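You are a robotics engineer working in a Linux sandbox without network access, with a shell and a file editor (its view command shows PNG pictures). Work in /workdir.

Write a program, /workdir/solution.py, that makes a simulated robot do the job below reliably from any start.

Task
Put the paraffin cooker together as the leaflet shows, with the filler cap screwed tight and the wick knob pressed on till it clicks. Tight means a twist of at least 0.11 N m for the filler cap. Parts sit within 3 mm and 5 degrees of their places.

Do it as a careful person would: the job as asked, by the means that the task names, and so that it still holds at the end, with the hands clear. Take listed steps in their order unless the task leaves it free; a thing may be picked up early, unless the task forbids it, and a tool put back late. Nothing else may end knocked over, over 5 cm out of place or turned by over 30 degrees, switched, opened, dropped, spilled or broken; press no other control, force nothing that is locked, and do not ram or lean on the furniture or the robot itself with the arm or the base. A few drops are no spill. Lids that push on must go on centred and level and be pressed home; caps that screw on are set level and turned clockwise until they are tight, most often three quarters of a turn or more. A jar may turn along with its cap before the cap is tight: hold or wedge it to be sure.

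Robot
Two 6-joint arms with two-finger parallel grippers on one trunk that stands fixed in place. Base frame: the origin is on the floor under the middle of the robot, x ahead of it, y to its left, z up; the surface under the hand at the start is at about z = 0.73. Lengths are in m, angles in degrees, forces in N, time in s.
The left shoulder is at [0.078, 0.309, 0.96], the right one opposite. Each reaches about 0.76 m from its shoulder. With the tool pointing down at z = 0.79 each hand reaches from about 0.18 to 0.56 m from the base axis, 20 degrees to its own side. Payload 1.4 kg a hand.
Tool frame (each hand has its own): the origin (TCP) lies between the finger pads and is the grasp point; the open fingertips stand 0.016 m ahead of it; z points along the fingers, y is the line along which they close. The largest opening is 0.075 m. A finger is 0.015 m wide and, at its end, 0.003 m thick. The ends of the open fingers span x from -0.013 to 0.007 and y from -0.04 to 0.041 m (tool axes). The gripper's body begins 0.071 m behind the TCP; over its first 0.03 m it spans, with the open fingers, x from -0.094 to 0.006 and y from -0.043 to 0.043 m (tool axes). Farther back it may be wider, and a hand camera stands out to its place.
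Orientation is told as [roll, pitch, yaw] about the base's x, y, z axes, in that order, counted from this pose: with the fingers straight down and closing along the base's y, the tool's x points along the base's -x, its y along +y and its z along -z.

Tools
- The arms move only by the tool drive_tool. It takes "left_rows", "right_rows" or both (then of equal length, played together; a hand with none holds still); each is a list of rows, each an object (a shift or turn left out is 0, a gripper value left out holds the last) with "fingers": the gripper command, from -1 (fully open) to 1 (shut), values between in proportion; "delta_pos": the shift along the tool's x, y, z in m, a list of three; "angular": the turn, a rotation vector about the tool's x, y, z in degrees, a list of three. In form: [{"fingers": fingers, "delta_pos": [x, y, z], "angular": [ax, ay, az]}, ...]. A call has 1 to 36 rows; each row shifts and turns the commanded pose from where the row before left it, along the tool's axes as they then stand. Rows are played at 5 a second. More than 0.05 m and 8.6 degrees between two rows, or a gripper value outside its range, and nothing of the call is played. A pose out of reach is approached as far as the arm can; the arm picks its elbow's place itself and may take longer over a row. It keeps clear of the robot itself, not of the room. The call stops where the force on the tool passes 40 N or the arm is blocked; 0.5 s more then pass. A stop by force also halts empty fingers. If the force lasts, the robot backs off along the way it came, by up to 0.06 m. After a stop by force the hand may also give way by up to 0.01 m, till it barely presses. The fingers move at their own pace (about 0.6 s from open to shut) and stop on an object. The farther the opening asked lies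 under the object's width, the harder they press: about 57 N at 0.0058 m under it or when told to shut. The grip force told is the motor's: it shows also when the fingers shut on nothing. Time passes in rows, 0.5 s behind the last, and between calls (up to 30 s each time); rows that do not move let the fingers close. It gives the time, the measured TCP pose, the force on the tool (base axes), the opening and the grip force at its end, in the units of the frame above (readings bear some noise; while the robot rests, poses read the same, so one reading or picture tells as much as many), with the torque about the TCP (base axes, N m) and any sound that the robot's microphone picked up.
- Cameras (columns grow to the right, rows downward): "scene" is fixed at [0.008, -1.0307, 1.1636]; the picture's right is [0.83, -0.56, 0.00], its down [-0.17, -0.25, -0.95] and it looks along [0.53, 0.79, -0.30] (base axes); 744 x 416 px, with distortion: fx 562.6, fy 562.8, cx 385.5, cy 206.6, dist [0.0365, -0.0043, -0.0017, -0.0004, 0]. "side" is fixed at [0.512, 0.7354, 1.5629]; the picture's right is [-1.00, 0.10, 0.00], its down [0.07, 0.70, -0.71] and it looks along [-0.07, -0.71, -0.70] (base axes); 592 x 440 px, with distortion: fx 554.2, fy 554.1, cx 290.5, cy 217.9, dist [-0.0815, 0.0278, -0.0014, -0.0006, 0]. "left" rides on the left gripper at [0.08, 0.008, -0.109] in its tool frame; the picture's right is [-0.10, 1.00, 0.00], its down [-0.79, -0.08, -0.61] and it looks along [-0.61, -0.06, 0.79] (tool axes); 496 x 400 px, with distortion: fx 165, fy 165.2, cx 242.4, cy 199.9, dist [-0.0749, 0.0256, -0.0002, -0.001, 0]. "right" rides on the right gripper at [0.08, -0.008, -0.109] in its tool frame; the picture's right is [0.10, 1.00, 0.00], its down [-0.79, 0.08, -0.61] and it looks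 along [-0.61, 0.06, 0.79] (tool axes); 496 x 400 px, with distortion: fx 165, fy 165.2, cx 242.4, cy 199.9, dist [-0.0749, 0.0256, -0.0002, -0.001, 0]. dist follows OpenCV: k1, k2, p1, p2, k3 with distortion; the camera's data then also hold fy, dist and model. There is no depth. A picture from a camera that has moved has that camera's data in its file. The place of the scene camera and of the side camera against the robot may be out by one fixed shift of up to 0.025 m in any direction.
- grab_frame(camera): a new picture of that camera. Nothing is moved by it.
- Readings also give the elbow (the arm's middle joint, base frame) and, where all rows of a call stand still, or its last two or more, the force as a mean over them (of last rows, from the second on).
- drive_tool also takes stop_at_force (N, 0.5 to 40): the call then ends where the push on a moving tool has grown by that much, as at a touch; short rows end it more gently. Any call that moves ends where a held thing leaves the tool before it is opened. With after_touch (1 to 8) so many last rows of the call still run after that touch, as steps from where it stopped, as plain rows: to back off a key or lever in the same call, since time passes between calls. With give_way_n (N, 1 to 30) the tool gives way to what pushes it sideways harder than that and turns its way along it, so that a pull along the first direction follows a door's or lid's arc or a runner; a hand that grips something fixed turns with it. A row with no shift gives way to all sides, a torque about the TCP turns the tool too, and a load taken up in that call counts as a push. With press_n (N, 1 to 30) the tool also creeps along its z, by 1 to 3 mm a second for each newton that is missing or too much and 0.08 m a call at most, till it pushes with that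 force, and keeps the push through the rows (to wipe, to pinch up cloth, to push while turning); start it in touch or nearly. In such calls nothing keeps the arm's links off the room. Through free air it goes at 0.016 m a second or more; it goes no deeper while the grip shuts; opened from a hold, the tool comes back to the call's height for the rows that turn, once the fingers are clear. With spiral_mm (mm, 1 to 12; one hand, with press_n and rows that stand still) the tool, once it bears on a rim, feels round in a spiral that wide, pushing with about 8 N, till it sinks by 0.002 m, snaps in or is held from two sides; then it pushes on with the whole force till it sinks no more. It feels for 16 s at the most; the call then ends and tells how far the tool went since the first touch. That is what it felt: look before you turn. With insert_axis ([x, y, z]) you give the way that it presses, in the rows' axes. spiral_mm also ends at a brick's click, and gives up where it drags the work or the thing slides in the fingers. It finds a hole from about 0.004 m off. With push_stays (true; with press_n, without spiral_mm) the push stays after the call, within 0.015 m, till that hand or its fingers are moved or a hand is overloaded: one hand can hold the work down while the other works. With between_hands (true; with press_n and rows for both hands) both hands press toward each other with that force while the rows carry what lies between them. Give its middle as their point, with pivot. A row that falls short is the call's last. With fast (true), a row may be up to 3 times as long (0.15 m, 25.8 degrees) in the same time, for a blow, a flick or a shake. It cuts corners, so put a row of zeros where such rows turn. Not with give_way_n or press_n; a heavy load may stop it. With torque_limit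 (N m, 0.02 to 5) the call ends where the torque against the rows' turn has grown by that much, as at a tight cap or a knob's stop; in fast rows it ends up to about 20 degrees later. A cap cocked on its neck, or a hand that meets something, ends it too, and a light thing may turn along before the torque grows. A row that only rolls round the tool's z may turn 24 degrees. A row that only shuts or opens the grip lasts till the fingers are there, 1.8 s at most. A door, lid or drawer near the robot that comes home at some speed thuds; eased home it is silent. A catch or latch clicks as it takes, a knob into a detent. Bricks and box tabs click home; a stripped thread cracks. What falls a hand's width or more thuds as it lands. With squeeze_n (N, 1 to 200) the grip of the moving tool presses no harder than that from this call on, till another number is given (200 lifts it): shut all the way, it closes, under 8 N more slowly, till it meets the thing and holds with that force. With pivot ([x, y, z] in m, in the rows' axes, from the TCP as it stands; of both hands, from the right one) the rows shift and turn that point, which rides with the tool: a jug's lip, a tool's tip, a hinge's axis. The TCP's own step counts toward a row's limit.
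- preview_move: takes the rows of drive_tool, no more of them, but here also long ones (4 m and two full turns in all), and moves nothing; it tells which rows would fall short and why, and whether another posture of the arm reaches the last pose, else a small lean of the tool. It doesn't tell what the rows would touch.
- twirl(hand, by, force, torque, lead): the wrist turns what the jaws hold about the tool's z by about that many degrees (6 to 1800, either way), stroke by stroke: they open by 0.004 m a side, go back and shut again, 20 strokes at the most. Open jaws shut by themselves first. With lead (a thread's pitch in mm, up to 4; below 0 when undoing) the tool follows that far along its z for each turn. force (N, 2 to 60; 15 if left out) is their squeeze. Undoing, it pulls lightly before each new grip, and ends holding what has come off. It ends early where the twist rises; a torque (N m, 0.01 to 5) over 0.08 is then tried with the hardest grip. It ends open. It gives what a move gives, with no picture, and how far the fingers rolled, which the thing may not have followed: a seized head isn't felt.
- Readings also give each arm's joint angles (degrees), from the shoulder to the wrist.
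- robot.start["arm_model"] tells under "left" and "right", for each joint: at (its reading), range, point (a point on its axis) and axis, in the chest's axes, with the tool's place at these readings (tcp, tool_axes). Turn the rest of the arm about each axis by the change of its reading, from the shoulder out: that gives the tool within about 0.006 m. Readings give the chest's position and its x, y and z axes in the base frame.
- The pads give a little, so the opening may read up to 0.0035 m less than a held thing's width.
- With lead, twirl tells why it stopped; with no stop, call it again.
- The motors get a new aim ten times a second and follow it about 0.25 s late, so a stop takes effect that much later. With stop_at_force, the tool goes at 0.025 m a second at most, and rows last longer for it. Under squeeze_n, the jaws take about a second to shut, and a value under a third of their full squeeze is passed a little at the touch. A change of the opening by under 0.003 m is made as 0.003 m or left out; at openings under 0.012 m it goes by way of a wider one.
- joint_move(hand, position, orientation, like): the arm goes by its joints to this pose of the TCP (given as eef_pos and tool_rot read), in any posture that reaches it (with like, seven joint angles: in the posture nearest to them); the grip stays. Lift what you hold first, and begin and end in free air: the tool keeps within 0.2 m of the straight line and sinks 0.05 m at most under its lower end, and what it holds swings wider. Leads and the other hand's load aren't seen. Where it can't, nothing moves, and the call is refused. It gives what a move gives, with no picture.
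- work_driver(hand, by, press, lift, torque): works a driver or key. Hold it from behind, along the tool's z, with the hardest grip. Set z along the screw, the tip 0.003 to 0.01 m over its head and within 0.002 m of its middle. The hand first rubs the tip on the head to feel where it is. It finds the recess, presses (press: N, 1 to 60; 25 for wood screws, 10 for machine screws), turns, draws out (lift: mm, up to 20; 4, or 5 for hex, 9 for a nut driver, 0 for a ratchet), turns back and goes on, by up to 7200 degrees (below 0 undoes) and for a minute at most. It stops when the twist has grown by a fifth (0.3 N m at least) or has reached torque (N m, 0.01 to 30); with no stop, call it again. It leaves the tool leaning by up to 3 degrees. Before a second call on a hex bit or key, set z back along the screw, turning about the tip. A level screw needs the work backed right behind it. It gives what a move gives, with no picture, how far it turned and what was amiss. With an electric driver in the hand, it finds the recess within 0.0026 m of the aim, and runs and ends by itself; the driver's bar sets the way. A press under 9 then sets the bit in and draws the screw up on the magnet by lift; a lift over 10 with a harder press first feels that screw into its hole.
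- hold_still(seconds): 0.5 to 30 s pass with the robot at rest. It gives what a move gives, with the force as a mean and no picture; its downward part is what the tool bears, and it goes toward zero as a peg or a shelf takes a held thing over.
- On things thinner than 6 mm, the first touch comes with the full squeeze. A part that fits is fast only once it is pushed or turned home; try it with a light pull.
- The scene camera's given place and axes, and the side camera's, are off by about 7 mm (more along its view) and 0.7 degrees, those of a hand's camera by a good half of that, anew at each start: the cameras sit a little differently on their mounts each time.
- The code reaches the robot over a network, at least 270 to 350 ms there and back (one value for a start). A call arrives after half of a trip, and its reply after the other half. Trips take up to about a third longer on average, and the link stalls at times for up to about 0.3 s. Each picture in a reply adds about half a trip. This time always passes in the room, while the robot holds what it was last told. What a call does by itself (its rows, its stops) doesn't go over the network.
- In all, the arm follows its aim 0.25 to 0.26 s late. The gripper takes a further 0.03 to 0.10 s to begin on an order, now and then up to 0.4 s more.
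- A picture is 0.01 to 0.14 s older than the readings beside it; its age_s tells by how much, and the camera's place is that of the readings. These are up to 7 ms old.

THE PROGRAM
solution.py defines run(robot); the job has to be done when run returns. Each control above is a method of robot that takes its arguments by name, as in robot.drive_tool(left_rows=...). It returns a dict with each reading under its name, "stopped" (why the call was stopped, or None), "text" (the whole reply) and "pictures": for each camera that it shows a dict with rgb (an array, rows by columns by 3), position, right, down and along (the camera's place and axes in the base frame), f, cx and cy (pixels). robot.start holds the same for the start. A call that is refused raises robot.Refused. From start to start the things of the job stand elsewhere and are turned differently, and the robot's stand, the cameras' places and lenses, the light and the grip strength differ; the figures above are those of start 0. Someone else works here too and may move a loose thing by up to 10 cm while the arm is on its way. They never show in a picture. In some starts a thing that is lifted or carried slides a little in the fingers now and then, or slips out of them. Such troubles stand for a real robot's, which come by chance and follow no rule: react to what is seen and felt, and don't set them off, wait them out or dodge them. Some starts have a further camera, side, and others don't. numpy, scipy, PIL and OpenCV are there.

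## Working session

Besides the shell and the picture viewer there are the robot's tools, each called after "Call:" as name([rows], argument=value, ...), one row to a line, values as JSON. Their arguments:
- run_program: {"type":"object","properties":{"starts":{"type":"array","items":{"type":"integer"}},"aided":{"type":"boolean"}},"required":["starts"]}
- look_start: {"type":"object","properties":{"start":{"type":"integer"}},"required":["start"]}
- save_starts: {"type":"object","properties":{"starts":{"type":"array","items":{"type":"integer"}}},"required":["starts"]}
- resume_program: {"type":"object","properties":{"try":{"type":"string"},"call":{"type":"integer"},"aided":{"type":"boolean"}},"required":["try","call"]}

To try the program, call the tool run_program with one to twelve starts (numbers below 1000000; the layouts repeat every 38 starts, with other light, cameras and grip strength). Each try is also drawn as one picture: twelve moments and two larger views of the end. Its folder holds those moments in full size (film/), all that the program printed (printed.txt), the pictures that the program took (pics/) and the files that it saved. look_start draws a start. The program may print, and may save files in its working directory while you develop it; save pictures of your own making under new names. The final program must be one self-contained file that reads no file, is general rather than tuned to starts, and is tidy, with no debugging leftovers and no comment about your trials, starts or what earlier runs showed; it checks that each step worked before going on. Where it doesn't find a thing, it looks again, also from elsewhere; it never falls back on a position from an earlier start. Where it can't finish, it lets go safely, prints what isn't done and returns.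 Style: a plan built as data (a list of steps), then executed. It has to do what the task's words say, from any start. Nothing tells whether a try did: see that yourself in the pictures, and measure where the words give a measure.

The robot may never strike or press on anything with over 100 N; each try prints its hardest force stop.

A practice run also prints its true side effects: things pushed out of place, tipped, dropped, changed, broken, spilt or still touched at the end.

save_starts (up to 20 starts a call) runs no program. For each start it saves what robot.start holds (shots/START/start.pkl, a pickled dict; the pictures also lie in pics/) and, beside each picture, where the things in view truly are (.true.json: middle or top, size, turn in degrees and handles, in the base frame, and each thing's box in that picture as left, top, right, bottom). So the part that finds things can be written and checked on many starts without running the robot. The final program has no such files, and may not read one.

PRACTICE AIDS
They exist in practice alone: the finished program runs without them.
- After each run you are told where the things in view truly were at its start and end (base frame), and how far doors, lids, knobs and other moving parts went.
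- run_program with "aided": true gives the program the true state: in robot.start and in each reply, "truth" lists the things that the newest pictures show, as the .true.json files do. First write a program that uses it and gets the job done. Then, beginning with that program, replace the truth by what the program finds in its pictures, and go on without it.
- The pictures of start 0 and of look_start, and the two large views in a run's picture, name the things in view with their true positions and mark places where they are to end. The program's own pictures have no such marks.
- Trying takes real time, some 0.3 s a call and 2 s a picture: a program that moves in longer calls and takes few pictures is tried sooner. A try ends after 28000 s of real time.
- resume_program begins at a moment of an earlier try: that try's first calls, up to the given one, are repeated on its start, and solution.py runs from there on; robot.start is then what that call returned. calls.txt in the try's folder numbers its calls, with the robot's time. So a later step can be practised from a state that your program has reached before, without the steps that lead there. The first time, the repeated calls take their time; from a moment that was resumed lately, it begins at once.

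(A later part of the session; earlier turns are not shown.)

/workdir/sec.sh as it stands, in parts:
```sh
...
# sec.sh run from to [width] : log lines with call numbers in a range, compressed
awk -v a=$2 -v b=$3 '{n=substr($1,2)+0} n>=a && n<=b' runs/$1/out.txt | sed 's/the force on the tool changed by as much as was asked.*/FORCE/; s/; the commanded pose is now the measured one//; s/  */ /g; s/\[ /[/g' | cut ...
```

Call:
run_program(starts=[43,48,52,53,55,60,42,61,72,75,65,63], aided=true)

```text
start 43: the program ran to its end; ended at 555 s after 236 calls; force stops 3, the hardest at 40 N; side effects: ps knob is still touched; picture: runs/013_start43/film.png
truly, at the start (base frame, m): cooker tank middle [0.5, -0.147, 0.773], turned -90.0 degrees; wick carrier middle [0.359, 0.011, 0.749], turned -23.0 degrees; inner flame tube middle [0.312, -0.16, 0.772], turned 70.0 degrees; outer flame tube middle [0.33, -0.361, 0.772], turned 103.0 degrees; burner jacket middle [0.37, -0.469, 0.777], turned 98.0 degrees; flame spreader middle [0.308, -0.269, 0.744], turned 121.0 degrees; filler strainer middle [0.308, -0.086, 0.746], turned -130.0 degrees; cooker leg middle [0.46, 0.235, 0.798], turned -90.0 degrees; cooker leg middle [0.505, 0.235, 0.798], turned -90.0 degrees; cooker leg middle [0.55, 0.235, 0.798], turned -90.0 degrees; cooker leg middle [0.595, 0.235, 0.798], turned -90.0 degrees; cooker top middle [0.537, 0.083, 0.744], turned -90.0 degrees; pot stand middle [0.56, -0.4, 0.745], turned -92.0 degrees; filler cap middle [0.343, 0.178, 0.741], turned -132.0 degrees; wick knob middle [0.735, 0.133, 0.739], turned -27.0 degrees; blue mailer right inner wall middle [0.407, 0.435, 0.731], turned to 0.0 degrees (shut 90.0, open 0.0)
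truly, at the end (base frame, m): cooker tank middle [0.5, -0.147, 0.773], turned -90.0 degrees; wick carrier middle [0.359, 0.011, 0.749], turned -23.0 degrees; inner flame tube middle [0.312, -0.16, 0.772], turned 70.0 degrees; outer flame tube middle [0.33, -0.361, 0.772], turned 103.0 degrees; burner jacket middle [0.37, -0.469, 0.777], turned 98.0 degrees; flame spreader middle [0.308, -0.269, 0.744], turned 121.0 degrees; filler strainer middle [0.501, -0.071, 0.802], turned -174.0 degrees; cooker leg middle [0.46, 0.235, 0.798], turned -90.0 degrees; cooker leg middle [0.505, 0.235, 0.798], turned -90.0 degrees; cooker leg middle [0.55, 0.235, 0.798], turned -90.0 degrees; cooker leg middle [0.595, 0.235, 0.798], turned -90.0 degrees; cooker top middle [0.535, 0.082, 0.744], turned -90.0 degrees; pot stand middle [0.56, -0.4, 0.745], turned -92.0 degrees; filler cap middle [0.343, 0.178, 0.741], turned -132.0 degrees; wick knob middle [0.272, 0.459, 0.976], turned -6.0 degrees; blue mailer right front ear middle [0.324, 0.503, 0.731], turned to -0.0 degrees (shut 90.0, open 0.0)
truly, parts that move: blue mailer right inner wall turns from 90 (shut) to 0 (open) degrees: 0 at the start, 0 to 0 on the way, 0 at the end; blue mailer right front ear turns from 90 (shut) to 0 (open) degrees: -0 at the start, -0 to -0 on the way, -0 at the end
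put in wick knob: the wick knob is not where it was; trying again
put in wick knob: the wick knob is not where it was; trying again
put in wick knob: the wick knob is not where it was; trying again
put in wick knob: the wick knob is not where it was; trying again
put in wick knob: the fingers met something on the way down to the wick knob; trying again
put in wick knob: the wick knob is not where it was; trying again
put in wick knob: the wick knob is not where it was; trying again
Stopped: the tank is not where it was. Not done: put in wick knob, click wick knob, put in filler cap, screw filler cap, put in wick carrier, put in inner flame tube, put in outer flame tube, put in burner jacket, put in flame spreader, put in leg 1, put in leg 2, put in leg 3, put in leg 4, put in cooker top, put in pot stand

start 48: the program ran to its end; ended at 934 s after 475 calls; force stops 0; side effects: none; picture: runs/013_start48/film.png
truly, at the start (base frame, m): cooker tank middle [0.462, -0.092, 0.773], turned -93.0 degrees; wick carrier middle [0.37, 0.089, 0.749], turned -114.0 degrees; inner flame tube middle [0.307, -0.251, 0.772], turned 75.0 degrees; outer flame tube middle [0.311, -0.324, 0.772], turned -4.0 degrees; burner jacket middle [0.422, -0.53, 0.777], turned -90.0 degrees; flame spreader middle [0.315, -0.182, 0.744], turned 10.0 degrees; filler strainer middle [0.389, 0.155, 0.746], turned 137.0 degrees; cooker leg middle [0.46, 0.285, 0.798], turned -90.0 degrees; cooker leg middle [0.505, 0.285, 0.798], turned -90.0 degrees; cooker leg middle [0.55, 0.285, 0.798], turned -90.0 degrees; cooker leg middle [0.595, 0.285, 0.798], turned -90.0 degrees; cooker top middle [0.53, 0.14, 0.744], turned -92.0 degrees; pot stand middle [0.493, -0.34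, 0.745], turned -110.0 degrees; filler cap middle [0.298, 0.037, 0.741], turned 122.0 degrees; wick knob middle [0.748, 0.289, 0.739], turned 50.0 degrees; blue mailer right front ear middle [0.324, 0.553, 0.731], turned to -0.0 degrees (shut 90.0, open 0.0)
truly, at the end (base frame, m): cooker tank middle [0.466, -0.092, 0.773], turned -96.0 degrees; wick carrier middle [0.466, -0.092, 0.799], turned -149.0 degrees; inner flame tube middle [0.466, -0.092, 0.844], turned 25.0 degrees; outer flame tube middle [0.466, -0.092, 0.838], turned 66.0 degrees; burner jacket middle [0.466, -0.092, 0.843], turned -34.0 degrees; flame spreader middle [0.466, -0.093, 0.89], turned 5.0 degrees; filler strainer middle [0.474, -0.016, 0.802], turned 118.0 degrees; cooker leg middle [0.516, -0.155, 0.842], turned -140.0 degrees; cooker leg middle [0.528, -0.042, 0.842], turned -141.0 degrees; cooker leg middle [0.403, -0.143, 0.842], turned -141.0 degrees; cooker leg middle [0.415, -0.03, 0.842], turned -141.0 degrees; cooker top middle [0.466, -0.092, 0.907], turned -96.0 degrees; pot stand middle [0.466, -0.091, 0.923], turned -96.0 degrees; filler cap middle [0.474, -0.016, 0.81], turned 116.0 degrees; wick knob middle [0.389, -0.084, 0.81], turned 43.0 degrees; blue mailer right front ear middle [0.324, 0.553, 0.731], turned to -0.0 degrees (shut 90.0, open 0.0)
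truly, parts that move: blue mailer right front ear turns from 90 (shut) to 0 (open) degrees: -0 at the start, -0 to -0 on the way, -0 at the end; blue mailer right inner wall turns from 90 (shut) to 0 (open) degrees: 0 at the start, 0 to 0 on the way, 0 at the end

start 52: the program ran to its end; ended at 467 s after 193 calls; force stops 0; side effects: none; picture: runs/013_start52/film.png
truly, at the start (base frame, m): cooker tank middle [0.489, -0.073, 0.773], turned -88.0 degrees; wick carrier middle [0.371, 0.3, 0.749], turned 36.0 degrees; inner flame tube middle [0.639, -0.168, 0.772], turned 39.0 degrees; outer flame tube middle [0.403, -0.29, 0.772], turned 78.0 degrees; burner jacket middle [0.69, -0.513, 0.777], turned 117.0 degrees; flame spreader middle [0.403, -0.419, 0.744], turned 5.0 degrees; filler strainer middle [0.359, 0.11, 0.746], turned -11.0 degrees; cooker leg middle [0.51, 0.285, 0.798], turned -90.0 degrees; cooker leg middle [0.555, 0.285, 0.798], turned -90.0 degrees; cooker leg middle [0.6, 0.285, 0.798], turned -90.0 degrees; cooker leg middle [0.645, 0.285, 0.798], turned -90.0 degrees; cooker top middle [0.549, 0.16, 0.744], turned 3.0 degrees; pot stand middle [0.571, -0.316, 0.745], turned -96.0 degrees; filler cap middle [0.374, 0.232, 0.741], turned 96.0 degrees; wick knob middle [0.76, 0.154, 0.739], turned -118.0 degrees; blue mailer right front ear middle [0.374, 0.553, 0.731], turned to -0.0 degrees (shut 90.0, open 0.0)
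truly, at the end (base frame, m): cooker tank middle [0.489, -0.073, 0.773], turned -88.0 degrees; wick carrier middle [0.371, 0.3, 0.749], turned 36.0 degrees; inner flame tube middle [0.639, -0.168, 0.772], turned 39.0 degrees; outer flame tube middle [0.403, -0.29, 0.772], turned 78.0 degrees; burner jacket middle [0.69, -0.513, 0.777], turned 117.0 degrees; flame spreader middle [0.403, -0.419, 0.744], turned 5.0 degrees; filler strainer middle [0.487, 0.004, 0.802], turned -8.0 degrees; cooker leg middle [0.51, 0.285, 0.798], turned -90.0 degrees; cooker leg middle [0.555, 0.285, 0.798], turned -90.0 degrees; cooker leg middle [0.6, 0.285, 0.798], turned -90.0 degrees; cooker leg middle [0.645, 0.285, 0.798], turned -90.0 degrees; cooker top middle [0.549, 0.16, 0.744], turned 3.0 degrees; pot stand middle [0.571, -0.316, 0.745], turned -96.0 degrees; filler cap middle [0.374, 0.232, 0.741], turned 96.0 degrees; wick knob middle [0.744, 0.161, 0.739], turned -117.0 degrees; blue mailer right front ear middle [0.374, 0.553, 0.731], turned to -0.0 degrees (shut 90.0, open 0.0)
truly, parts that move: blue mailer right front ear turns from 90 (shut) to 0 (open) degrees: -0 at the start, -0 to -0 on the way, -0 at the end; blue mailer right inner wall turns from 90 (shut) to 0 (open) degrees: 0 at the start, 0 to 0 on the way, 0 at the end
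put in wick knob: no hand can bring the wick knob to its place; trying again
put in wick knob: no hand can bring the wick knob to its place; trying again
put in wick knob: no hand can bring the wick knob to its place; trying again
put in wick knob: no hand can bring the wick knob to its place; trying again
put in wick knob: no hand can bring the wick knob to its place; trying again
put in wick knob: no hand can bring the wick knob to its place; trying again
put in wick knob: no hand can bring the wick knob to its place; trying again
Stopped: no hand can bring the wick knob to its place. Not done: put in wick knob, click wick knob, put in filler cap, screw filler cap, put in wick carrier, put in inner flame tube, put in outer flame tube, put in burner jacket, put in flame spreader, put in leg 1, put in leg 2, put in leg 3, put in leg 4, put in cooker top, put in pot stand

start 53: the program ran to its end; ended at 1148 s after 568 calls; force stops 0; side effects: none; picture: runs/013_start53/film.png
truly, at the start (base frame, m): cooker tank middle [0.522, -0.145, 0.773], turned -90.0 degrees; wick carrier middle [0.362, -0.002, 0.749], turned -114.0 degrees; inner flame tube middle [0.35, -0.468, 0.772], turned 23.0 degrees; outer flame tube middle [0.368, -0.215, 0.772], turned -29.0 degrees; burner jacket middle [0.5, -0.529, 0.777], turned -97.0 degrees; flame spreader middle [0.369, -0.317, 0.744], turned -63.0 degrees; filler strainer middle [0.396, 0.307, 0.746], turned 89.0 degrees; cooker leg middle [0.51, 0.235, 0.798], turned -90.0 degrees; cooker leg middle [0.555, 0.235, 0.798], turned -90.0 degrees; cooker leg middle [0.6, 0.235, 0.798], turned -90.0 degrees; cooker leg middle [0.645, 0.235, 0.798], turned -90.0 degrees; cooker top middle [0.551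, 0.084, 0.744], turned -174.0 degrees; pot stand middle [0.595, -0.353, 0.745], turned -89.0 degrees; filler cap middle [0.666, -0.115, 0.741], turned 71.0 degrees; wick knob middle [0.373, 0.195, 0.739], turned -105.0 degrees; blue mailer right front ear middle [0.374, 0.503, 0.731], turned to -0.0 degrees (shut 90.0, open 0.0)
truly, at the end (base frame, m): cooker tank middle [0.522, -0.146, 0.773], turned -88.0 degrees; wick carrier middle [0.522, -0.145, 0.799], turned -141.0 degrees; inner flame tube middle [0.522, -0.146, 0.844], turned 81.0 degrees; outer flame tube middle [0.523, -0.145, 0.838], turned -26.0 degrees; burner jacket middle [0.522, -0.145, 0.843], turned -49.0 degrees; flame spreader middle [0.523, -0.145, 0.89], turned -44.0 degrees; filler strainer middle [0.518, -0.069, 0.802], turned 45.0 degrees; cooker leg middle [0.58, -0.2, 0.842], turned -88.0 degrees; cooker leg middle [0.467, -0.204, 0.842], turned -133.0 degrees; cooker leg middle [0.576, -0.087, 0.842], turned -132.0 degrees; cooker leg middle [0.463, -0.091, 0.842], turned -132.0 degrees; cooker top middle [0.522, -0.146, 0.907], turned -178.0 degrees; pot stand middle [0.524, -0.145, 0.923], turned -87.0 degrees; filler cap middle [0.519, -0.069, 0.81], turned 62.0 degrees; wick knob middle [0.445, -0.149, 0.81], turned -146.0 degrees; blue mailer right front ear middle [0.374, 0.503, 0.731], turned to -0.0 degrees (shut 90.0, open 0.0)
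truly, parts that move: blue mailer right front ear turns from 90 (shut) to 0 (open) degrees: -0 at the start, -0 to -0 on the way, -0 at the end; blue mailer right inner wall turns from 90 (shut) to 0 (open) degrees: 0 at the start, 0 to 0 on the way, 0 at the end
put in filler cap: no hand can bring the filler cap to its place; trying again

start 55: the program ran to its end; ended at 516 s after 230 calls; force stops 0; side effects: none; picture: runs/013_start55/film.png
truly, at the start (base frame, m): cooker tank middle [0.472, -0.045, 0.773], turned -90.0 degrees; wick carrier middle [0.362, 0.425, 0.749], turned 16.0 degrees; inner flame tube middle [0.357, -0.205, 0.772], turned 74.0 degrees; outer flame tube middle [0.334, -0.42, 0.772], turned 58.0 degrees; burner jacket middle [0.565, -0.471, 0.777], turned -154.0 degrees; flame spreader middle [0.342, -0.323, 0.744], turned -34.0 degrees; filler strainer middle [0.335, 0.101, 0.746], turned -142.0 degrees; cooker leg middle [0.46, 0.335, 0.798], turned -90.0 degrees; cooker leg middle [0.505, 0.335, 0.798], turned -90.0 degrees; cooker leg middle [0.55, 0.335, 0.798], turned -90.0 degrees; cooker leg middle [0.595, 0.335, 0.798], turned -90.0 degrees; cooker top middle [0.542, 0.194, 0.744], turned -91.0 degrees; pot stand middle [0.539, -0.27, 0.745], turned -85.0 degrees; filler cap middle [0.659, 0.352, 0.741], turned 95.0 degrees; wick knob middle [0.353, 0.314, 0.739], turned -25.0 degrees; blue mailer right inner wall middle [0.407, 0.535, 0.731], turned to 0.0 degrees (shut 90.0, open 0.0)
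truly, at the end (base frame, m): cooker tank middle [0.472, -0.045, 0.773], turned -90.0 degrees; wick carrier middle [0.362, 0.425, 0.749], turned 16.0 degrees; inner flame tube middle [0.357, -0.205, 0.772], turned 74.0 degrees; outer flame tube middle [0.334, -0.42, 0.772], turned 58.0 degrees; burner jacket middle [0.565, -0.471, 0.777], turned -154.0 degrees; flame spreader middle [0.342, -0.323, 0.744], turned -34.0 degrees; filler strainer middle [0.473, 0.032, 0.802], turned -143.0 degrees; cooker leg middle [0.46, 0.335, 0.798], turned -90.0 degrees; cooker leg middle [0.505, 0.335, 0.798], turned -90.0 degrees; cooker leg middle [0.55, 0.335, 0.798], turned -90.0 degrees; cooker leg middle [0.595, 0.335, 0.798], turned -90.0 degrees; cooker top middle [0.542, 0.194, 0.744], turned -91.0 degrees; pot stand middle [0.539, -0.27, 0.745], turned -85.0 degrees; filler cap middle [0.657, 0.35, 0.741], turned 97.0 degrees; wick knob middle [0.395, -0.045, 0.81], turned -25.0 degrees; blue mailer right front ear middle [0.324, 0.603, 0.731], turned to -0.0 degrees (shut 90.0, open 0.0)
truly, parts that move: blue mailer right inner wall turns from 90 (shut) to 0 (open) degrees: 0 at the start, 0 to 0 on the way, 0 at the end; blue mailer right front ear turns from 90 (shut) to 0 (open) degrees: -0 at the start, -0 to -0 on the way, -0 at the end
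put in filler cap: no hand can bring the filler cap to its place; trying again
put in filler cap: no hand can bring the filler cap to its place; trying again
put in filler cap: no hand can bring the filler cap to its place; trying again
put in filler cap: no hand can bring the filler cap to its place; trying again
put in filler cap: no hand can bring the filler cap to its place; trying again
put in filler cap: no hand can bring the filler cap to its place; trying again
put in filler cap: no hand can bring the filler cap to its place; trying again
Stopped: no hand can bring the filler cap to its place. Not done: put in filler cap, screw filler cap, put in wick carrier, put in inner flame tube, put in outer flame tube, put in burner jacket, put in flame spreader, put in leg 1, put in leg 2, put in leg 3, put in leg 4, put in cooker top, put in pot stand

start 60: the program ran to its end; ended at 590 s after 235 calls; force stops 0; side effects: none; picture: runs/013_start60/film.png
truly, at the start (base frame, m): cooker tank middle [0.467, 0.009, 0.773], turned -88.0 degrees; wick carrier middle [0.413, -0.139, 0.749], turned -90.0 degrees; inner flame tube middle [0.321, 0.083, 0.772], turned -137.0 degrees; outer flame tube middle [0.352, -0.249, 0.772], turned -109.0 degrees; burner jacket middle [0.397, -0.412, 0.777], turned 60.0 degrees; flame spreader middle [0.623, -0.366, 0.744], turned -63.0 degrees; filler strainer middle [0.623, 0.059, 0.746], turned -60.0 degrees; cooker leg middle [0.46, 0.385, 0.798], turned -90.0 degrees; cooker leg middle [0.505, 0.385, 0.798], turned -90.0 degrees; cooker leg middle [0.55, 0.385, 0.798], turned -90.0 degrees; cooker leg middle [0.595, 0.385, 0.798], turned -90.0 degrees; cooker top middle [0.535, 0.234, 0.744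], turned -86.0 degrees; pot stand middle [0.547, -0.212, 0.745], turned -90.0 degrees; filler cap middle [0.783, 0.276, 0.741], turned 29.0 degrees; wick knob middle [0.352, 0.223, 0.739], turned 173.0 degrees; blue mailer right inner wall middle [0.407, 0.585, 0.731], turned to 0.0 degrees (shut 90.0, open 0.0)
truly, at the end (base frame, m): cooker tank middle [0.467, 0.009, 0.773], turned -88.0 degrees; wick carrier middle [0.413, -0.139, 0.749], turned -90.0 degrees; inner flame tube middle [0.321, 0.083, 0.772], turned -137.0 degrees; outer flame tube middle [0.352, -0.249, 0.772], turned -109.0 degrees; burner jacket middle [0.397, -0.412, 0.777], turned 60.0 degrees; flame spreader middle [0.623, -0.366, 0.744], turned -63.0 degrees; filler strainer middle [0.464, 0.085, 0.802], turned -52.0 degrees; cooker leg middle [0.46, 0.385, 0.798], turned -90.0 degrees; cooker leg middle [0.505, 0.385, 0.798], turned -90.0 degrees; cooker leg middle [0.55, 0.385, 0.798], turned -90.0 degrees; cooker leg middle [0.595, 0.385, 0.798], turned -90.0 degrees; cooker top middle [0.535, 0.234, 0.744], turned -86.0 degrees; pot stand middle [0.547, -0.212, 0.745], turned -90.0 degrees; filler cap middle [0.755, 0.279, 0.741], turned 30.0 degrees; wick knob middle [0.39, 0.006, 0.81], turned -169.0 degrees; regulator bonnet middle [0.15, -0.755, 0.854], turned -180.0 degrees
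truly, parts that move: blue mailer right inner wall turns from 90 (shut) to 0 (open) degrees: 0 at the start, 0 to 0 on the way, 0 at the end
put in filler cap: no hand can bring the filler cap to its place; trying again
put in filler cap: no hand can bring the filler cap to its place; trying again
put in filler cap: no hand can bring the filler cap to its place; trying again
put in filler cap: no hand can bring the filler cap to its place; trying again
put in filler cap: no hand can bring the filler cap to its place; trying again
put in filler cap: no hand can bring the filler cap to its place; trying again
put in filler cap: the filler cap is not where it was; trying again
Stopped: the filler cap is not where it was. Not done: put in filler cap, screw filler cap, put in wick carrier, put in inner flame tube, put in outer flame tube, put in burner jacket, put in flame spreader, put in leg 1, put in leg 2, put in leg 3, put in leg 4, put in cooker top, put in pot stand

start 42: the program ran to its end; ended at 1240 s after 643 calls; force stops 0; side effects: none; picture: runs/013_start42/film.png
truly, at the start (base frame, m): cooker tank middle [0.376, -0.189, 0.773], turned -87.0 degrees; wick carrier middle [0.215, -0.223, 0.749], turned -127.0 degrees; inner flame tube middle [0.26, -0.552, 0.772], turned 42.0 degrees; outer flame tube middle [0.258, -0.47, 0.772], turned -179.0 degrees; burner jacket middle [0.357, -0.575, 0.777], turned -90.0 degrees; flame spreader middle [0.297, -0.344, 0.744], turned -78.0 degrees; filler strainer middle [0.529, -0.153, 0.746], turned 37.0 degrees; cooker leg middle [0.359, 0.185, 0.798], turned -90.0 degrees; cooker leg middle [0.404, 0.185, 0.798], turned -90.0 degrees; cooker leg middle [0.449, 0.185, 0.798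], turned -90.0 degrees; cooker leg middle [0.494, 0.185, 0.798], turned -90.0 degrees; cooker top middle [0.437, 0.04, 0.744], turned -90.0 degrees; pot stand middle [0.442, -0.417, 0.745], turned -90.0 degrees; filler cap middle [0.23, 0.085, 0.741], turned 24.0 degrees; wick knob middle [0.248, 0.256, 0.739], turned -125.0 degrees; blue mailer right inner wall middle [0.307, 0.385, 0.731], turned to 0.0 degrees (shut 90.0, open 0.0)
truly, at the end (base frame, m): cooker tank middle [0.375, -0.187, 0.773], turned -87.0 degrees; wick carrier middle [0.376, -0.188, 0.799], turned -76.0 degrees; inner flame tube middle [0.31, -0.474, 0.748], turned 150.0 degrees; outer flame tube middle [0.258, -0.47, 0.772], turned -179.0 degrees; burner jacket middle [0.357, -0.575, 0.777], turned -90.0 degrees; flame spreader middle [0.297, -0.344, 0.744], turned -78.0 degrees; filler strainer middle [0.371, -0.11, 0.802], turned 56.0 degrees; cooker leg middle [0.359, 0.185, 0.798], turned -90.0 degrees; cooker leg middle [0.404, 0.185, 0.798], turned -90.0 degrees; cooker leg middle [0.449, 0.185, 0.798], turned -90.0 degrees; cooker leg middle [0.494, 0.185, 0.798], turned -90.0 degrees; cooker top middle [0.437, 0.04, 0.744], turned -90.0 degrees; pot stand middle [0.442, -0.417, 0.745], turned -90.0 degrees; filler cap middle [0.371, -0.11, 0.81], turned 13.0 degrees; wick knob middle [0.298, -0.191, 0.81], turned -151.0 degrees; blue mailer right front ear middle [0.224, 0.453, 0.731], turned to -0.0 degrees (shut 90.0, open 0.0)
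truly, parts that move: blue mailer right inner wall turns from 90 (shut) to 0 (open) degrees: 0 at the start, 0 to 0 on the way, 0 at the end; blue mailer right wall top turns from 90 (shut) to 0 (open) degrees: 0 at the start, 0 to 0 on the way, 0 at the end; blue mailer right front ear turns from 90 (shut) to 0 (open) degrees: -0 at the start, -0 to -0 on the way, -0 at the end; blue mailer right outer wall turns from 90 (shut) to 0 (open) degrees: -0 at the start, -0 to -0 on the way, -0 at the end
put in inner flame tube: the inner flame tube slipped out of the fingers; trying again
put in inner flame tube: the inner flame tube is not to be found; trying again
put in inner flame tube: the inner flame tube is not to be found; trying again
put in inner flame tube: the inner flame tube is not to be found; trying again
put in inner flame tube: the inner flame tube is not to be found; trying again
put in inner flame tube: the inner flame tube is not to be found; trying again
put in inner flame tube: the inner flame tube is not to be found; trying again
Stopped: the inner flame tube is not to be found. Not done: put in inner flame tube, put in outer flame tube, put in burner jacket, put in flame spreader, put in leg 1, put in leg 2, put in leg 3, put in leg 4, put in cooker top, put in pot stand

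start 61: the program ran to its end; ended at 1125 s after 560 calls; force stops 0; side effects: none; picture: runs/013_start61/film.png
truly, at the start (base frame, m): cooker tank middle [0.537, -0.084, 0.773], turned 178.0 degrees; wick carrier middle [0.386, -0.04, 0.749], turned 170.0 degrees; inner flame tube middle [0.392, -0.145, 0.772], turned -2.0 degrees; outer flame tube middle [0.348, -0.298, 0.772], turned 93.0 degrees; burner jacket middle [0.51, -0.523, 0.777], turned 133.0 degrees; flame spreader middle [0.375, -0.461, 0.744], turned -123.0 degrees; filler strainer middle [0.32, -0.13, 0.746], turned -27.0 degrees; cooker leg middle [0.46, 0.285, 0.798], turned -90.0 degrees; cooker leg middle [0.505, 0.285, 0.798], turned -90.0 degrees; cooker leg middle [0.55, 0.285, 0.798], turned -90.0 degrees; cooker leg middle [0.595, 0.285, 0.798], turned -90.0 degrees; cooker top middle [0.526, 0.145, 0.744], turned -89.0 degrees; pot stand middle [0.537, -0.327, 0.745], turned -92.0 degrees; filler cap middle [0.318, 0.281, 0.741], turned -101.0 degrees; wick knob middle [0.383, 0.098, 0.739], turned 63.0 degrees; blue mailer right inner wall middle [0.407, 0.485, 0.731], turned to 0.0 degrees (shut 90.0, open 0.0)
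truly, at the end (base frame, m): cooker tank middle [0.535, -0.083, 0.773], turned 174.0 degrees; wick carrier middle [0.535, -0.082, 0.799], turned 178.0 degrees; inner flame tube middle [0.536, -0.083, 0.844], turned -10.0 degrees; outer flame tube middle [0.536, -0.082, 0.838], turned 147.0 degrees; burner jacket middle [0.535, -0.083, 0.843], turned -173.0 degrees; flame spreader middle [0.535, -0.082, 0.89], turned -71.0 degrees; filler strainer middle [0.611, -0.091, 0.802], turned -61.0 degrees; cooker leg middle [0.585, -0.145, 0.842], turned -110.0 degrees; cooker leg middle [0.597, -0.033, 0.842], turned -145.0 degrees; cooker leg middle [0.485, -0.144, 0.842], turned -129.0 degrees; cooker leg middle [0.485, -0.02, 0.842], turned -147.0 degrees; cooker top middle [0.535, -0.083, 0.907], turned -96.0 degrees; pot stand middle [0.537, -0.082, 0.923], turned -96.0 degrees; filler cap middle [0.612, -0.091, 0.81], turned -153.0 degrees; wick knob middle [0.543, -0.006, 0.81], turned 70.0 degrees; blue mailer right front ear middle [0.324, 0.553, 0.731], turned to -0.0 degrees (shut 90.0, open 0.0)
truly, parts that move: blue mailer right inner wall turns from 90 (shut) to 0 (open) degrees: 0 at the start, 0 to 0 on the way, 0 at the end; blue mailer right front ear turns from 90 (shut) to 0 (open) degrees: -0 at the start, -0 to -0 on the way, -0 at the end
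put in wick knob: the wick knob is not where it was; trying again
put in cooker top: the cooker top is not where it was; trying again
put in cooker top: the top's sockets are not to be seen; trying again

start 72: the program ran to its end; ended at 949 s after 494 calls; force stops 0; side effects: none; picture: runs/013_start72/film.png
truly, at the start (base frame, m): cooker tank middle [0.288, -0.042, 0.773], turned 2.0 degrees; wick carrier middle [0.273, 0.173, 0.749], turned 129.0 degrees; inner flame tube middle [0.513, 0.024, 0.772], turned -79.0 degrees; outer flame tube middle [0.21, -0.244, 0.772], turned -141.0 degrees; burner jacket middle [0.405, -0.485, 0.777], turned 159.0 degrees; flame spreader middle [0.288, -0.343, 0.744], turned 77.0 degrees; filler strainer middle [0.285, 0.325, 0.746], turned 31.0 degrees; cooker leg middle [0.36, 0.335, 0.798], turned -90.0 degrees; cooker leg middle [0.405, 0.335, 0.798], turned -90.0 degrees; cooker leg middle [0.45, 0.335, 0.798], turned -90.0 degrees; cooker leg middle [0.495, 0.335, 0.798], turned -90.0 degrees; cooker top middle [0.444, 0.19, 0.744], turned -94.0 degrees; pot stand middle [0.438, -0.275, 0.745], turned -88.0 degrees; filler cap middle [0.297, 0.25, 0.741], turned 15.0 degrees; wick knob middle [0.193, 0.233, 0.739], turned -133.0 degrees; cooker leaflet middle [0.667, -0.06, 0.863], turned -89.0 degrees
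truly, at the end (base frame, m): cooker tank middle [0.294, -0.055, 0.773], turned 6.0 degrees; wick carrier middle [0.294, -0.055, 0.799], turned 125.0 degrees; inner flame tube middle [0.294, -0.055, 0.844], turned -101.0 degrees; outer flame tube middle [0.294, -0.056, 0.838], turned -28.0 degrees; burner jacket middle [0.294, -0.055, 0.843], turned -120.0 degrees; flame spreader middle [0.309, -0.342, 0.743], turned 18.0 degrees; filler strainer middle [0.218, -0.063, 0.802], turned 40.0 degrees; cooker leg middle [0.36, 0.335, 0.798], turned -90.0 degrees; cooker leg middle [0.405, 0.335, 0.798], turned -90.0 degrees; cooker leg middle [0.45, 0.335, 0.798], turned -90.0 degrees; cooker leg middle [0.495, 0.335, 0.798], turned -90.0 degrees; cooker top middle [0.444, 0.19, 0.744], turned -94.0 degrees; pot stand middle [0.438, -0.275, 0.745], turned -88.0 degrees; filler cap middle [0.218, -0.063, 0.81], turned 21.0 degrees; wick knob middle [0.302, -0.132, 0.81], turned -41.0 degrees; blue mailer right inner wall middle [0.307, 0.535, 0.731], turned to 0.0 degrees (shut 90.0, open 0.0)
truly, parts that move: blue mailer right inner wall turns from 90 (shut) to 0 (open) degrees: 0 at the start, 0 to 0 on the way, 0 at the end
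put in outer flame tube: the outer flame tube is not where it was; trying again
put in outer flame tube: the outer flame tube is not where it was; trying again
put in flame spreader: the flame spreader slipped out of the fingers; trying again
put in flame spreader: the fingers met something on the way down to the flame spreader; trying again
put in flame spreader: the flame spreader is not where it was; trying again
put in flame spreader: the fingers missed the flame spreader; trying again
put in flame spreader: the fingers missed the flame spreader; trying again
put in flame spreader: the flame spreader is not where it was; trying again
put in flame spreader: the fingers missed the flame spreader; trying again
Stopped: the fingers missed the flame spreader. Not done: put in flame spreader, put in leg 1, put in leg 2, put in leg 3, put in leg 4, put in cooker top, put in pot stand

start 75: the program ran to its end; ended at 1032 s after 584 calls; force stops 0; side effects: none; picture: runs/013_start75/film.png
truly, at the start (base frame, m): cooker tank middle [0.372, -0.195, 0.773], turned -90.0 degrees; wick carrier middle [0.297, 0.111, 0.749], turned 25.0 degrees; inner flame tube middle [0.207, -0.305, 0.772], turned -6.0 degrees; outer flame tube middle [0.283, -0.377, 0.772], turned 172.0 degrees; burner jacket middle [0.461, -0.631, 0.777], turned -174.0 degrees; flame spreader middle [0.274, -0.472, 0.744], turned -45.0 degrees; filler strainer middle [0.236, 0.215, 0.746], turned -63.0 degrees; cooker leg middle [0.36, 0.185, 0.798], turned -90.0 degrees; cooker leg middle [0.405, 0.185, 0.798], turned -90.0 degrees; cooker leg middle [0.45, 0.185, 0.798], turned -90.0 degrees; cooker leg middle [0.495, 0.185, 0.798], turned -90.0 degrees; cooker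 top middle [0.46, 0.037, 0.744], turned -92.0 degrees; pot stand middle [0.444, -0.433, 0.745], turned -90.0 degrees; filler cap middle [0.513, -0.16, 0.741], turned -2.0 degrees; wick knob middle [0.202, -0.002, 0.739], turned -105.0 degrees; candle pack middle [0.422, 0.298, 0.748], turned 0.0 degrees
truly, at the end (base frame, m): cooker tank middle [0.375, -0.196, 0.773], turned -91.0 degrees; wick carrier middle [0.376, -0.196, 0.799], turned -22.0 degrees; inner flame tube middle [0.375, -0.196, 0.844], turned -28.0 degrees; outer flame tube middle [0.375, -0.196, 0.838], turned -105.0 degrees; burner jacket middle [0.375, -0.196, 0.843], turned -108.0 degrees; flame spreader middle [0.374, -0.196, 0.89], turned 28.0 degrees; filler strainer middle [0.377, -0.118, 0.802], turned -127.0 degrees; cooker leg middle [0.43, -0.253, 0.842], turned -122.0 degrees; cooker leg middle [0.317, -0.251, 0.842], turned -91.0 degrees; cooker leg middle [0.433, -0.14, 0.842], turned -121.0 degrees; cooker leg middle [0.319, -0.138, 0.842], turned -126.0 degrees; cooker top middle [0.375, -0.196, 0.907], turned -91.0 degrees; pot stand middle [0.375, -0.196, 0.923], turned -91.0 degrees; filler cap middle [0.376, -0.119, 0.81], turned 27.0 degrees; wick knob middle [0.298, -0.194, 0.81], turned 151.0 degrees; blue mailer right front ear middle [0.224, 0.453, 0.731], turned to -0.0 degrees (shut 90.0, open 0.0)
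truly, parts that move: blue mailer right inner wall turns from 90 (shut) to 0 (open) degrees: 0 at the start, 0 to 0 on the way, 0 at the end; blue mailer right front ear turns from 90 (shut) to 0 (open) degrees: -0 at the start, -0 to -0 on the way, -0 at the end
put in burner jacket: the burner jacket slipped out of the fingers; trying again
put in pot stand: the pot stand slipped out of the fingers; trying again

start 65: the program ran to its end; ended at 372 s after 180 calls; force stops 0; side effects: none; picture: runs/013_start65/film.png
truly, at the start (base frame, m): cooker tank middle [0.505, 0.004, 0.773], turned 87.0 degrees; wick carrier middle [0.322, 0.175, 0.749], turned -13.0 degrees; inner flame tube middle [0.377, -0.284, 0.772], turned 176.0 degrees; outer flame tube middle [0.518, -0.172, 0.772], turned 171.0 degrees; burner jacket middle [0.373, -0.423, 0.777], turned 41.0 degrees; flame spreader middle [0.6, -0.164, 0.744], turned 156.0 degrees; filler strainer middle [0.329, 0.061, 0.746], turned 48.0 degrees; cooker leg middle [0.46, 0.385, 0.798], turned -90.0 degrees; cooker leg middle [0.505, 0.385, 0.798], turned -90.0 degrees; cooker leg middle [0.55, 0.385, 0.798], turned -90.0 degrees; cooker leg middle [0.595, 0.385, 0.798], turned -90.0 degrees; cooker top middle [0.537, 0.233, 0.744], turned -90.0 degrees; pot stand middle [0.563, -0.412, 0.745], turned 92.0 degrees; filler cap middle [0.313, 0.382, 0.741], turned 136.0 degrees; wick knob middle [0.366, -0.023, 0.739], turned 36.0 degrees; blue mailer right inner wall middle [0.407, 0.585, 0.731], turned to 0.0 degrees (shut 90.0, open 0.0)
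truly, at the end (base frame, m): cooker tank middle [0.557, 0.005, 0.773], turned 66.0 degrees; wick carrier middle [0.322, 0.175, 0.749], turned -13.0 degrees; inner flame tube middle [0.377, -0.284, 0.772], turned 176.0 degrees; outer flame tube middle [0.518, -0.172, 0.772], turned 171.0 degrees; burner jacket middle [0.373, -0.423, 0.777], turned 41.0 degrees; flame spreader middle [0.6, -0.164, 0.744], turned 156.0 degrees; filler strainer middle [0.525, -0.065, 0.802], turned 10.0 degrees; cooker leg middle [0.46, 0.385, 0.798], turned -90.0 degrees; cooker leg middle [0.505, 0.385, 0.798], turned -90.0 degrees; cooker leg middle [0.55, 0.385, 0.798], turned -90.0 degrees; cooker leg middle [0.595, 0.385, 0.798], turned -90.0 degrees; cooker top middle [0.537, 0.233, 0.744], turned -90.0 degrees; pot stand middle [0.563, -0.412, 0.745], turned 92.0 degrees; filler cap middle [0.313, 0.382, 0.741], turned 136.0 degrees; wick knob middle [0.627, -0.026, 0.812], turned 41.0 degrees; blue mailer right inner wall middle [0.407, 0.585, 0.731], turned to 0.0 degrees (shut 90.0, open 0.0)
truly, parts that move: blue mailer right inner wall turns from 90 (shut) to 0 (open) degrees: 0 at the start, 0 to 0 on the way, 0 at the end
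click wick knob: the knob did not click; trying again
click wick knob: the tank is not where it was; trying again
click wick knob: the knob did not click; trying again
click wick knob: the tank is not where it was; trying again
click wick knob: the knob did not click; trying again
click wick knob: the knob did not click; trying again
click wick knob: the knob did not click; trying again
Stopped: the knob did not click. Not done: click wick knob, put in filler cap, screw filler cap, put in wick carrier, put in inner flame tube, put in outer flame tube, put in burner jacket, put in flame spreader, put in leg 1, put in leg 2, put in leg 3, put in leg 4, put in cooker top, put in pot stand

start 63: the program ran to its end; ended at 125 s after 42 calls; force stops 0; side effects: none; picture: runs/013_start63/film.png
truly, at the start (base frame, m): cooker tank middle [0.422, -0.145, 0.773], turned -90.0 degrees; wick carrier middle [0.327, -0.309, 0.749], turned 102.0 degrees; inner flame tube middle [0.285, -0.036, 0.772], turned 155.0 degrees; outer flame tube middle [0.338, -0.52, 0.772], turned 126.0 degrees; burner jacket middle [0.519, -0.55, 0.777], turned 3.0 degrees; flame spreader middle [0.274, -0.123, 0.744], turned 162.0 degrees; filler strainer middle [0.696, 0.124, 0.746], turned 65.0 degrees; cooker leg middle [0.41, 0.235, 0.798], turned -90.0 degrees; cooker leg middle [0.455, 0.235, 0.798], turned -90.0 degrees; cooker leg middle [0.5, 0.235, 0.798], turned -90.0 degrees; cooker leg middle [0.545, 0.235, 0.798], turned -90.0 degrees; cooker top middle [0.469, 0.076, 0.744], turned -94.0 degrees; pot stand middle [0.494, -0.358, 0.745], turned -89.0 degrees; filler cap middle [0.292, 0.071, 0.741], turned -106.0 degrees; wick knob middle [0.282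, 0.153, 0.739], turned 12.0 degrees; blue mailer right inner wall middle [0.357, 0.435, 0.731], turned to 0.0 degrees (shut 90.0, open 0.0)
truly, at the end (base frame, m): cooker tank middle [0.422, -0.145, 0.773], turned -90.0 degrees; wick carrier middle [0.327, -0.309, 0.749], turned 102.0 degrees; inner flame tube middle [0.285, -0.036, 0.772], turned 155.0 degrees; outer flame tube middle [0.338, -0.52, 0.772], turned 126.0 degrees; burner jacket middle [0.519, -0.55, 0.777], turned 3.0 degrees; flame spreader middle [0.274, -0.123, 0.744], turned 162.0 degrees; filler strainer middle [0.769, 0.144, 0.746], turned 67.0 degrees; cooker leg middle [0.41, 0.235, 0.798], turned -90.0 degrees; cooker leg middle [0.455, 0.235, 0.798], turned -90.0 degrees; cooker leg middle [0.5, 0.235, 0.798], turned -90.0 degrees; cooker leg middle [0.545, 0.235, 0.798], turned -90.0 degrees; cooker top middle [0.469, 0.076, 0.744], turned -94.0 degrees; pot stand middle [0.494, -0.358, 0.745], turned -89.0 degrees; filler cap middle [0.292, 0.071, 0.741], turned -106.0 degrees; wick knob middle [0.282, 0.153, 0.739], turned 12.0 degrees; candle pack middle [0.472, 0.348, 0.748], turned 0.0 degrees
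truly, parts that move: blue mailer right inner wall turns from 90 (shut) to 0 (open) degrees: 0 at the start, 0 to 0 on the way, 0 at the end; blue mailer right front ear turns from 90 (shut) to 0 (open) degrees: -0 at the start, -0 to -0 on the way, -0 at the end
put in filler strainer: the filler strainer is not where it was; trying again
put in filler strainer: the filler strainer is out of reach; trying again
put in filler strainer: the filler strainer is out of reach; trying again
put in filler strainer: the filler strainer is out of reach; trying again
put in filler strainer: the filler strainer is out of reach; trying again
put in filler strainer: the filler strainer is out of reach; trying again
put in filler strainer: the filler strainer is out of reach; trying again
Stopped: the filler strainer is out of reach. Not done: put in filler strainer, put in wick knob, click wick knob, put in filler cap, screw filler cap, put in wick carrier, put in inner flame tube, put in outer flame tube, put in burner jacket, put in flame spreader, put in leg 1, put in leg 2, put in leg 3, put in leg 4, put in cooker top, put in pot stand
```

```bash
cd /workdir && for r in 52 55 53; do echo "#### $r"; n=$(grep -n " drag " runs/013_start$r/out.txt | head -1 | cut -d: -f1); sed -n "$n,\$p" runs/013_start$r/out.txt | sed 's/the force on the tool changed by as much as was asked.*/FORCE/; s/  */ /g; s/\[ /[/g; s/ Mz.*//' | cut -c1-120 | grep -v " look " | head -19; done
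```

```text
#### 52
[54] drag wick knob [0.8 0.2 0.7]
[59] slide True [751.1 154.8 769.6] lag [-0.3 0.1 1.3] F [-1. 0.3 0.4]
[60] slide True [752.7 155.2 762.3] lag [1.2 0.6 4. ] F [-0.6 -0.4 0.6]
[61] slide True [753.8 155. 762. ] lag [2.3 0.5 5.8] F [-2.2 1.8 1.8]
[62] slide True [735.2 154.1 763.1] lag [5.2 -0.8 6.2] F [1.5 0. 0.5]
[63] slide True [708.6 156. 757.4] lag [-0.3 0.3 -0.5] F [0.5 -0.6 -1.5]
[64] slide True [709.2 155. 777.7] lag [0.3 -0.7 -1.2] F [2.2 -1. -1. ]
[64] LOOK FOR wick knob
[71] found [0.8 0.2 0.7] knob[0,-2,0]
[71] dragged [0.8 0.2 0.7] knob[0,-2,0]
[71] PRINT put in wick knob: no hand can bring the wick knob to its place; trying again
[71] bring_nearer wick knob
[71] drag wick knob [0.8 0.2 0.7]
[76] slide True [749.8 151.5 767.8] lag [2.1 -0.1 1. ] F [-3.9 0.3 0.3]
[77] slide True [748.3 152. 760.6] lag [0.6 0.3 3.8] F [1.5 -1.1 1. ]
[78] slide True [748.9 151.8 760. ] lag [1.2 0.2 5.3] F [1.3 -0.2 1.1]
[79] slide True [732.7 162.3 761.7] lag [3.7 -1.8 5.9] F [0. 0.8 0.8]
[80] slide True [709.8 174.7 753.1] lag [0.4 -0.1 -2.9] F [-1.3 0.7 -0.7]
[81] slide True [708.9 175. 775. ] lag [-0.5 0.2 -2. ] F [0.2 -0.4 -0.8]
#### 55
[89] drag filler cap [0.7 0.4 0.7]
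[94] slide True [647.4 363.9 773.6] lag [0.4 -1.1 -0.5] F [-0.4 0.5 0. ]
[95] slide True [650. 364.2 767.2] lag [3.1 -0.8 3. ] F [-0.8 -1.3 2.6]
[96] slide True [650.7 363.9 766.9] lag [3.8 -1. 4.7] F [-2.2 0.4 2.4]
[97] slide True [647.6 385.3 762.9] lag [1.2 -1.6 0.7] F [-3.5 -2. 1.2]
[98] slide True [646.6 408. 760.5] lag [0.6 -1.2 -1.4] F [-1.4 -1.8 0.1]
[99] slide True [646.5 408. 779.9] lag [0.6 -1.2 -3. ] F [1. 0.2 -0.8]
[100] slide True [646. 409.6 781.3] lag [0.1 0.4 -1.6] F [0.4 -0.4 0.2]
[100] LOOK FOR filler cap
[107] found [0.7 0.4 0.7] cap[-6,5,0]
[107] dragged [0.7 0.4 0.7] cap[-6,5,0]
[107] PRINT put in filler cap: no hand can bring the filler cap to its place; trying again
[107] bring_nearer filler cap
[107] drag filler cap [0.7 0.4 0.7]
[112] slide True [644.3 364.2 774.9] lag [-1.9 -0.7 0.8] F [-0.7 0.6 0.4]
[113] slide True [646.6 364. 768.4] lag [0.5 -0.9 4.3] F [1.4 1.4 0.9]
[114] slide True [646.3 384.6 765.8] lag [0.8 -2.3 1.7] F [-0.9 -0.1 0.4]
[115] slide True [646.4 407.4 766. ] lag [0.5 -1.1 1.3] F [-1.7 0.2 -0.1]
[116] slide True [645.5 406.7 782.3] lag [-0.5 -1.8 -1.4] F [1.1 1.5 -0.7]
#### 53
[117] drag filler cap [0.7 -0.1 0.7]
[122] slide True [658.7 -121.8 772.2] lag [-0.5 0.4 -3. ] F [-1.2 -0.7 1.5]
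[123] slide True [658.5 -121.8 773.7] lag [-0.7 0.4 -1.5] F [0.4 -0.3 -1.1]
[124] slide True [657.9 -122.6 767.7] lag [-1.3 -0.3 2.4] F [-3.8 -1.6 1.5]
[125] slide True [659.3 -122.5 767.3] lag [0.1 -0.3 4. ] F [-0.8 0.6 0.8]
[126] slide True [657.3 -141.9 765.8] lag [-1.9 0.1 2.6] F [-4. -0.9 0.1]
[127] slide True [658.2 -162.7 763.7] lag [-0.9 -0.6 0.5] F [-1.5 0. -0.3]
[128] slide True [657.7 -180.8 764.8] lag [-1.8 0.1 1.2] F [1.6 0.5 -0.7]
[129] slide True [657.2 -202.1 763.4] lag [-2.4 -1.2 -0.2] F [2.1 0.7 0.5]
[130] slide True [656.5 -220.3 762.8] lag [-3.1 0.6 -0.8] F [0.7 -0.3 -0.8]
[131] slide True [657.6 -221.2 783. ] lag [-2. -0.3 -1.6] F [0.1 0. -1.2]
[132] slide True [658.7 -221.8 785. ] lag [-0.9 -0.9 0.4] F [-2.6 0.1 -0.7]
[132] LOOK FOR filler cap
[168] found [0.7 -0.1 0.7] cap[-3,-1,0]
[168] dragged [0.7 -0.1 0.7] cap[-3,-1,0]
[168] PRINT put in filler cap: no hand can bring the filler cap to its place; trying again
[168] bring_nearer filler cap
[168] drag filler cap [0.7 -0.1 0.7]
[173] slide True [656.4 -121. 777.3] lag [-0.9 0.6 1.7] F [-4.5 -0.6 0.8]
```

```bash
cd /workdir && ls && wc -l src/* && cat build.sh && ls runs | tail -30
```

```text
__pycache__
ba.py
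build.sh
capinfo.py
dev.py
dev2.py
ed.py
fake.py
fd.py
fitshape.py
mont.py
pics
plan.py
rebuild.py
rect.py
relinfo.py
runs
sec.sh
shots
show.py
solution.py
src
src_old
start0
swell.py
t1.py
t10.py
t11.py
t12.py
t13.py
t14.py
t15.py
t16.py
t17.py
t18.py
t19.py
t2.py
t20.py
t21.py
t22.py
t23.py
t24.py
t25.py
t26.py
t27.py
t28.py
t29.py
t3.py
t30.py
t31.py
t32.py
t33.py
t34.py
t35.py
t4.py
t5.py
t6.py
t7.py
t8.py
t9.py
tools_layout.py
v
   114 src/arm.py
   101 src/devlog.py
   102 src/find.py
    86 src/geom.py
    48 src/hand.py
   258 src/job.py
    75 src/kin0.py
   270 src/motion.py
   125 src/parts.py
   244 src/scene.py
   108 src/shape.py
    28 src/t_cal.py
    28 src/t_ctl.py
   298 src/track.py
    79 src/view.py
   337 src/work.py
    92 src/x1.py
    26 src/x2.py
    31 src/x3.py
  2450 total
#!/bin/bash
# build.sh [dev tails...]
cd /workdir/src; M="geom.py shape.py view.py hand.py parts.py arm.py track.py motion.py find.py scene.py work.py job.py"
for f in "$@"; do M="$M $f.py"; done
cat $M > ../solution.py; python3 -m py_compile ../solution.py
007_start36
007_start37
007_start6
007_start7
007_start8
008_start6
009_start2
009_start6
009_start8
010_start2
010_start36
010_start37
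010_start6
010_start7
010_start8
011_start34
011_start37
012_start37
013_start42
013_start43
013_start48
013_start52
013_start53
013_start55
013_start60
013_start61
013_start63
013_start65
013_start72
013_start75
```

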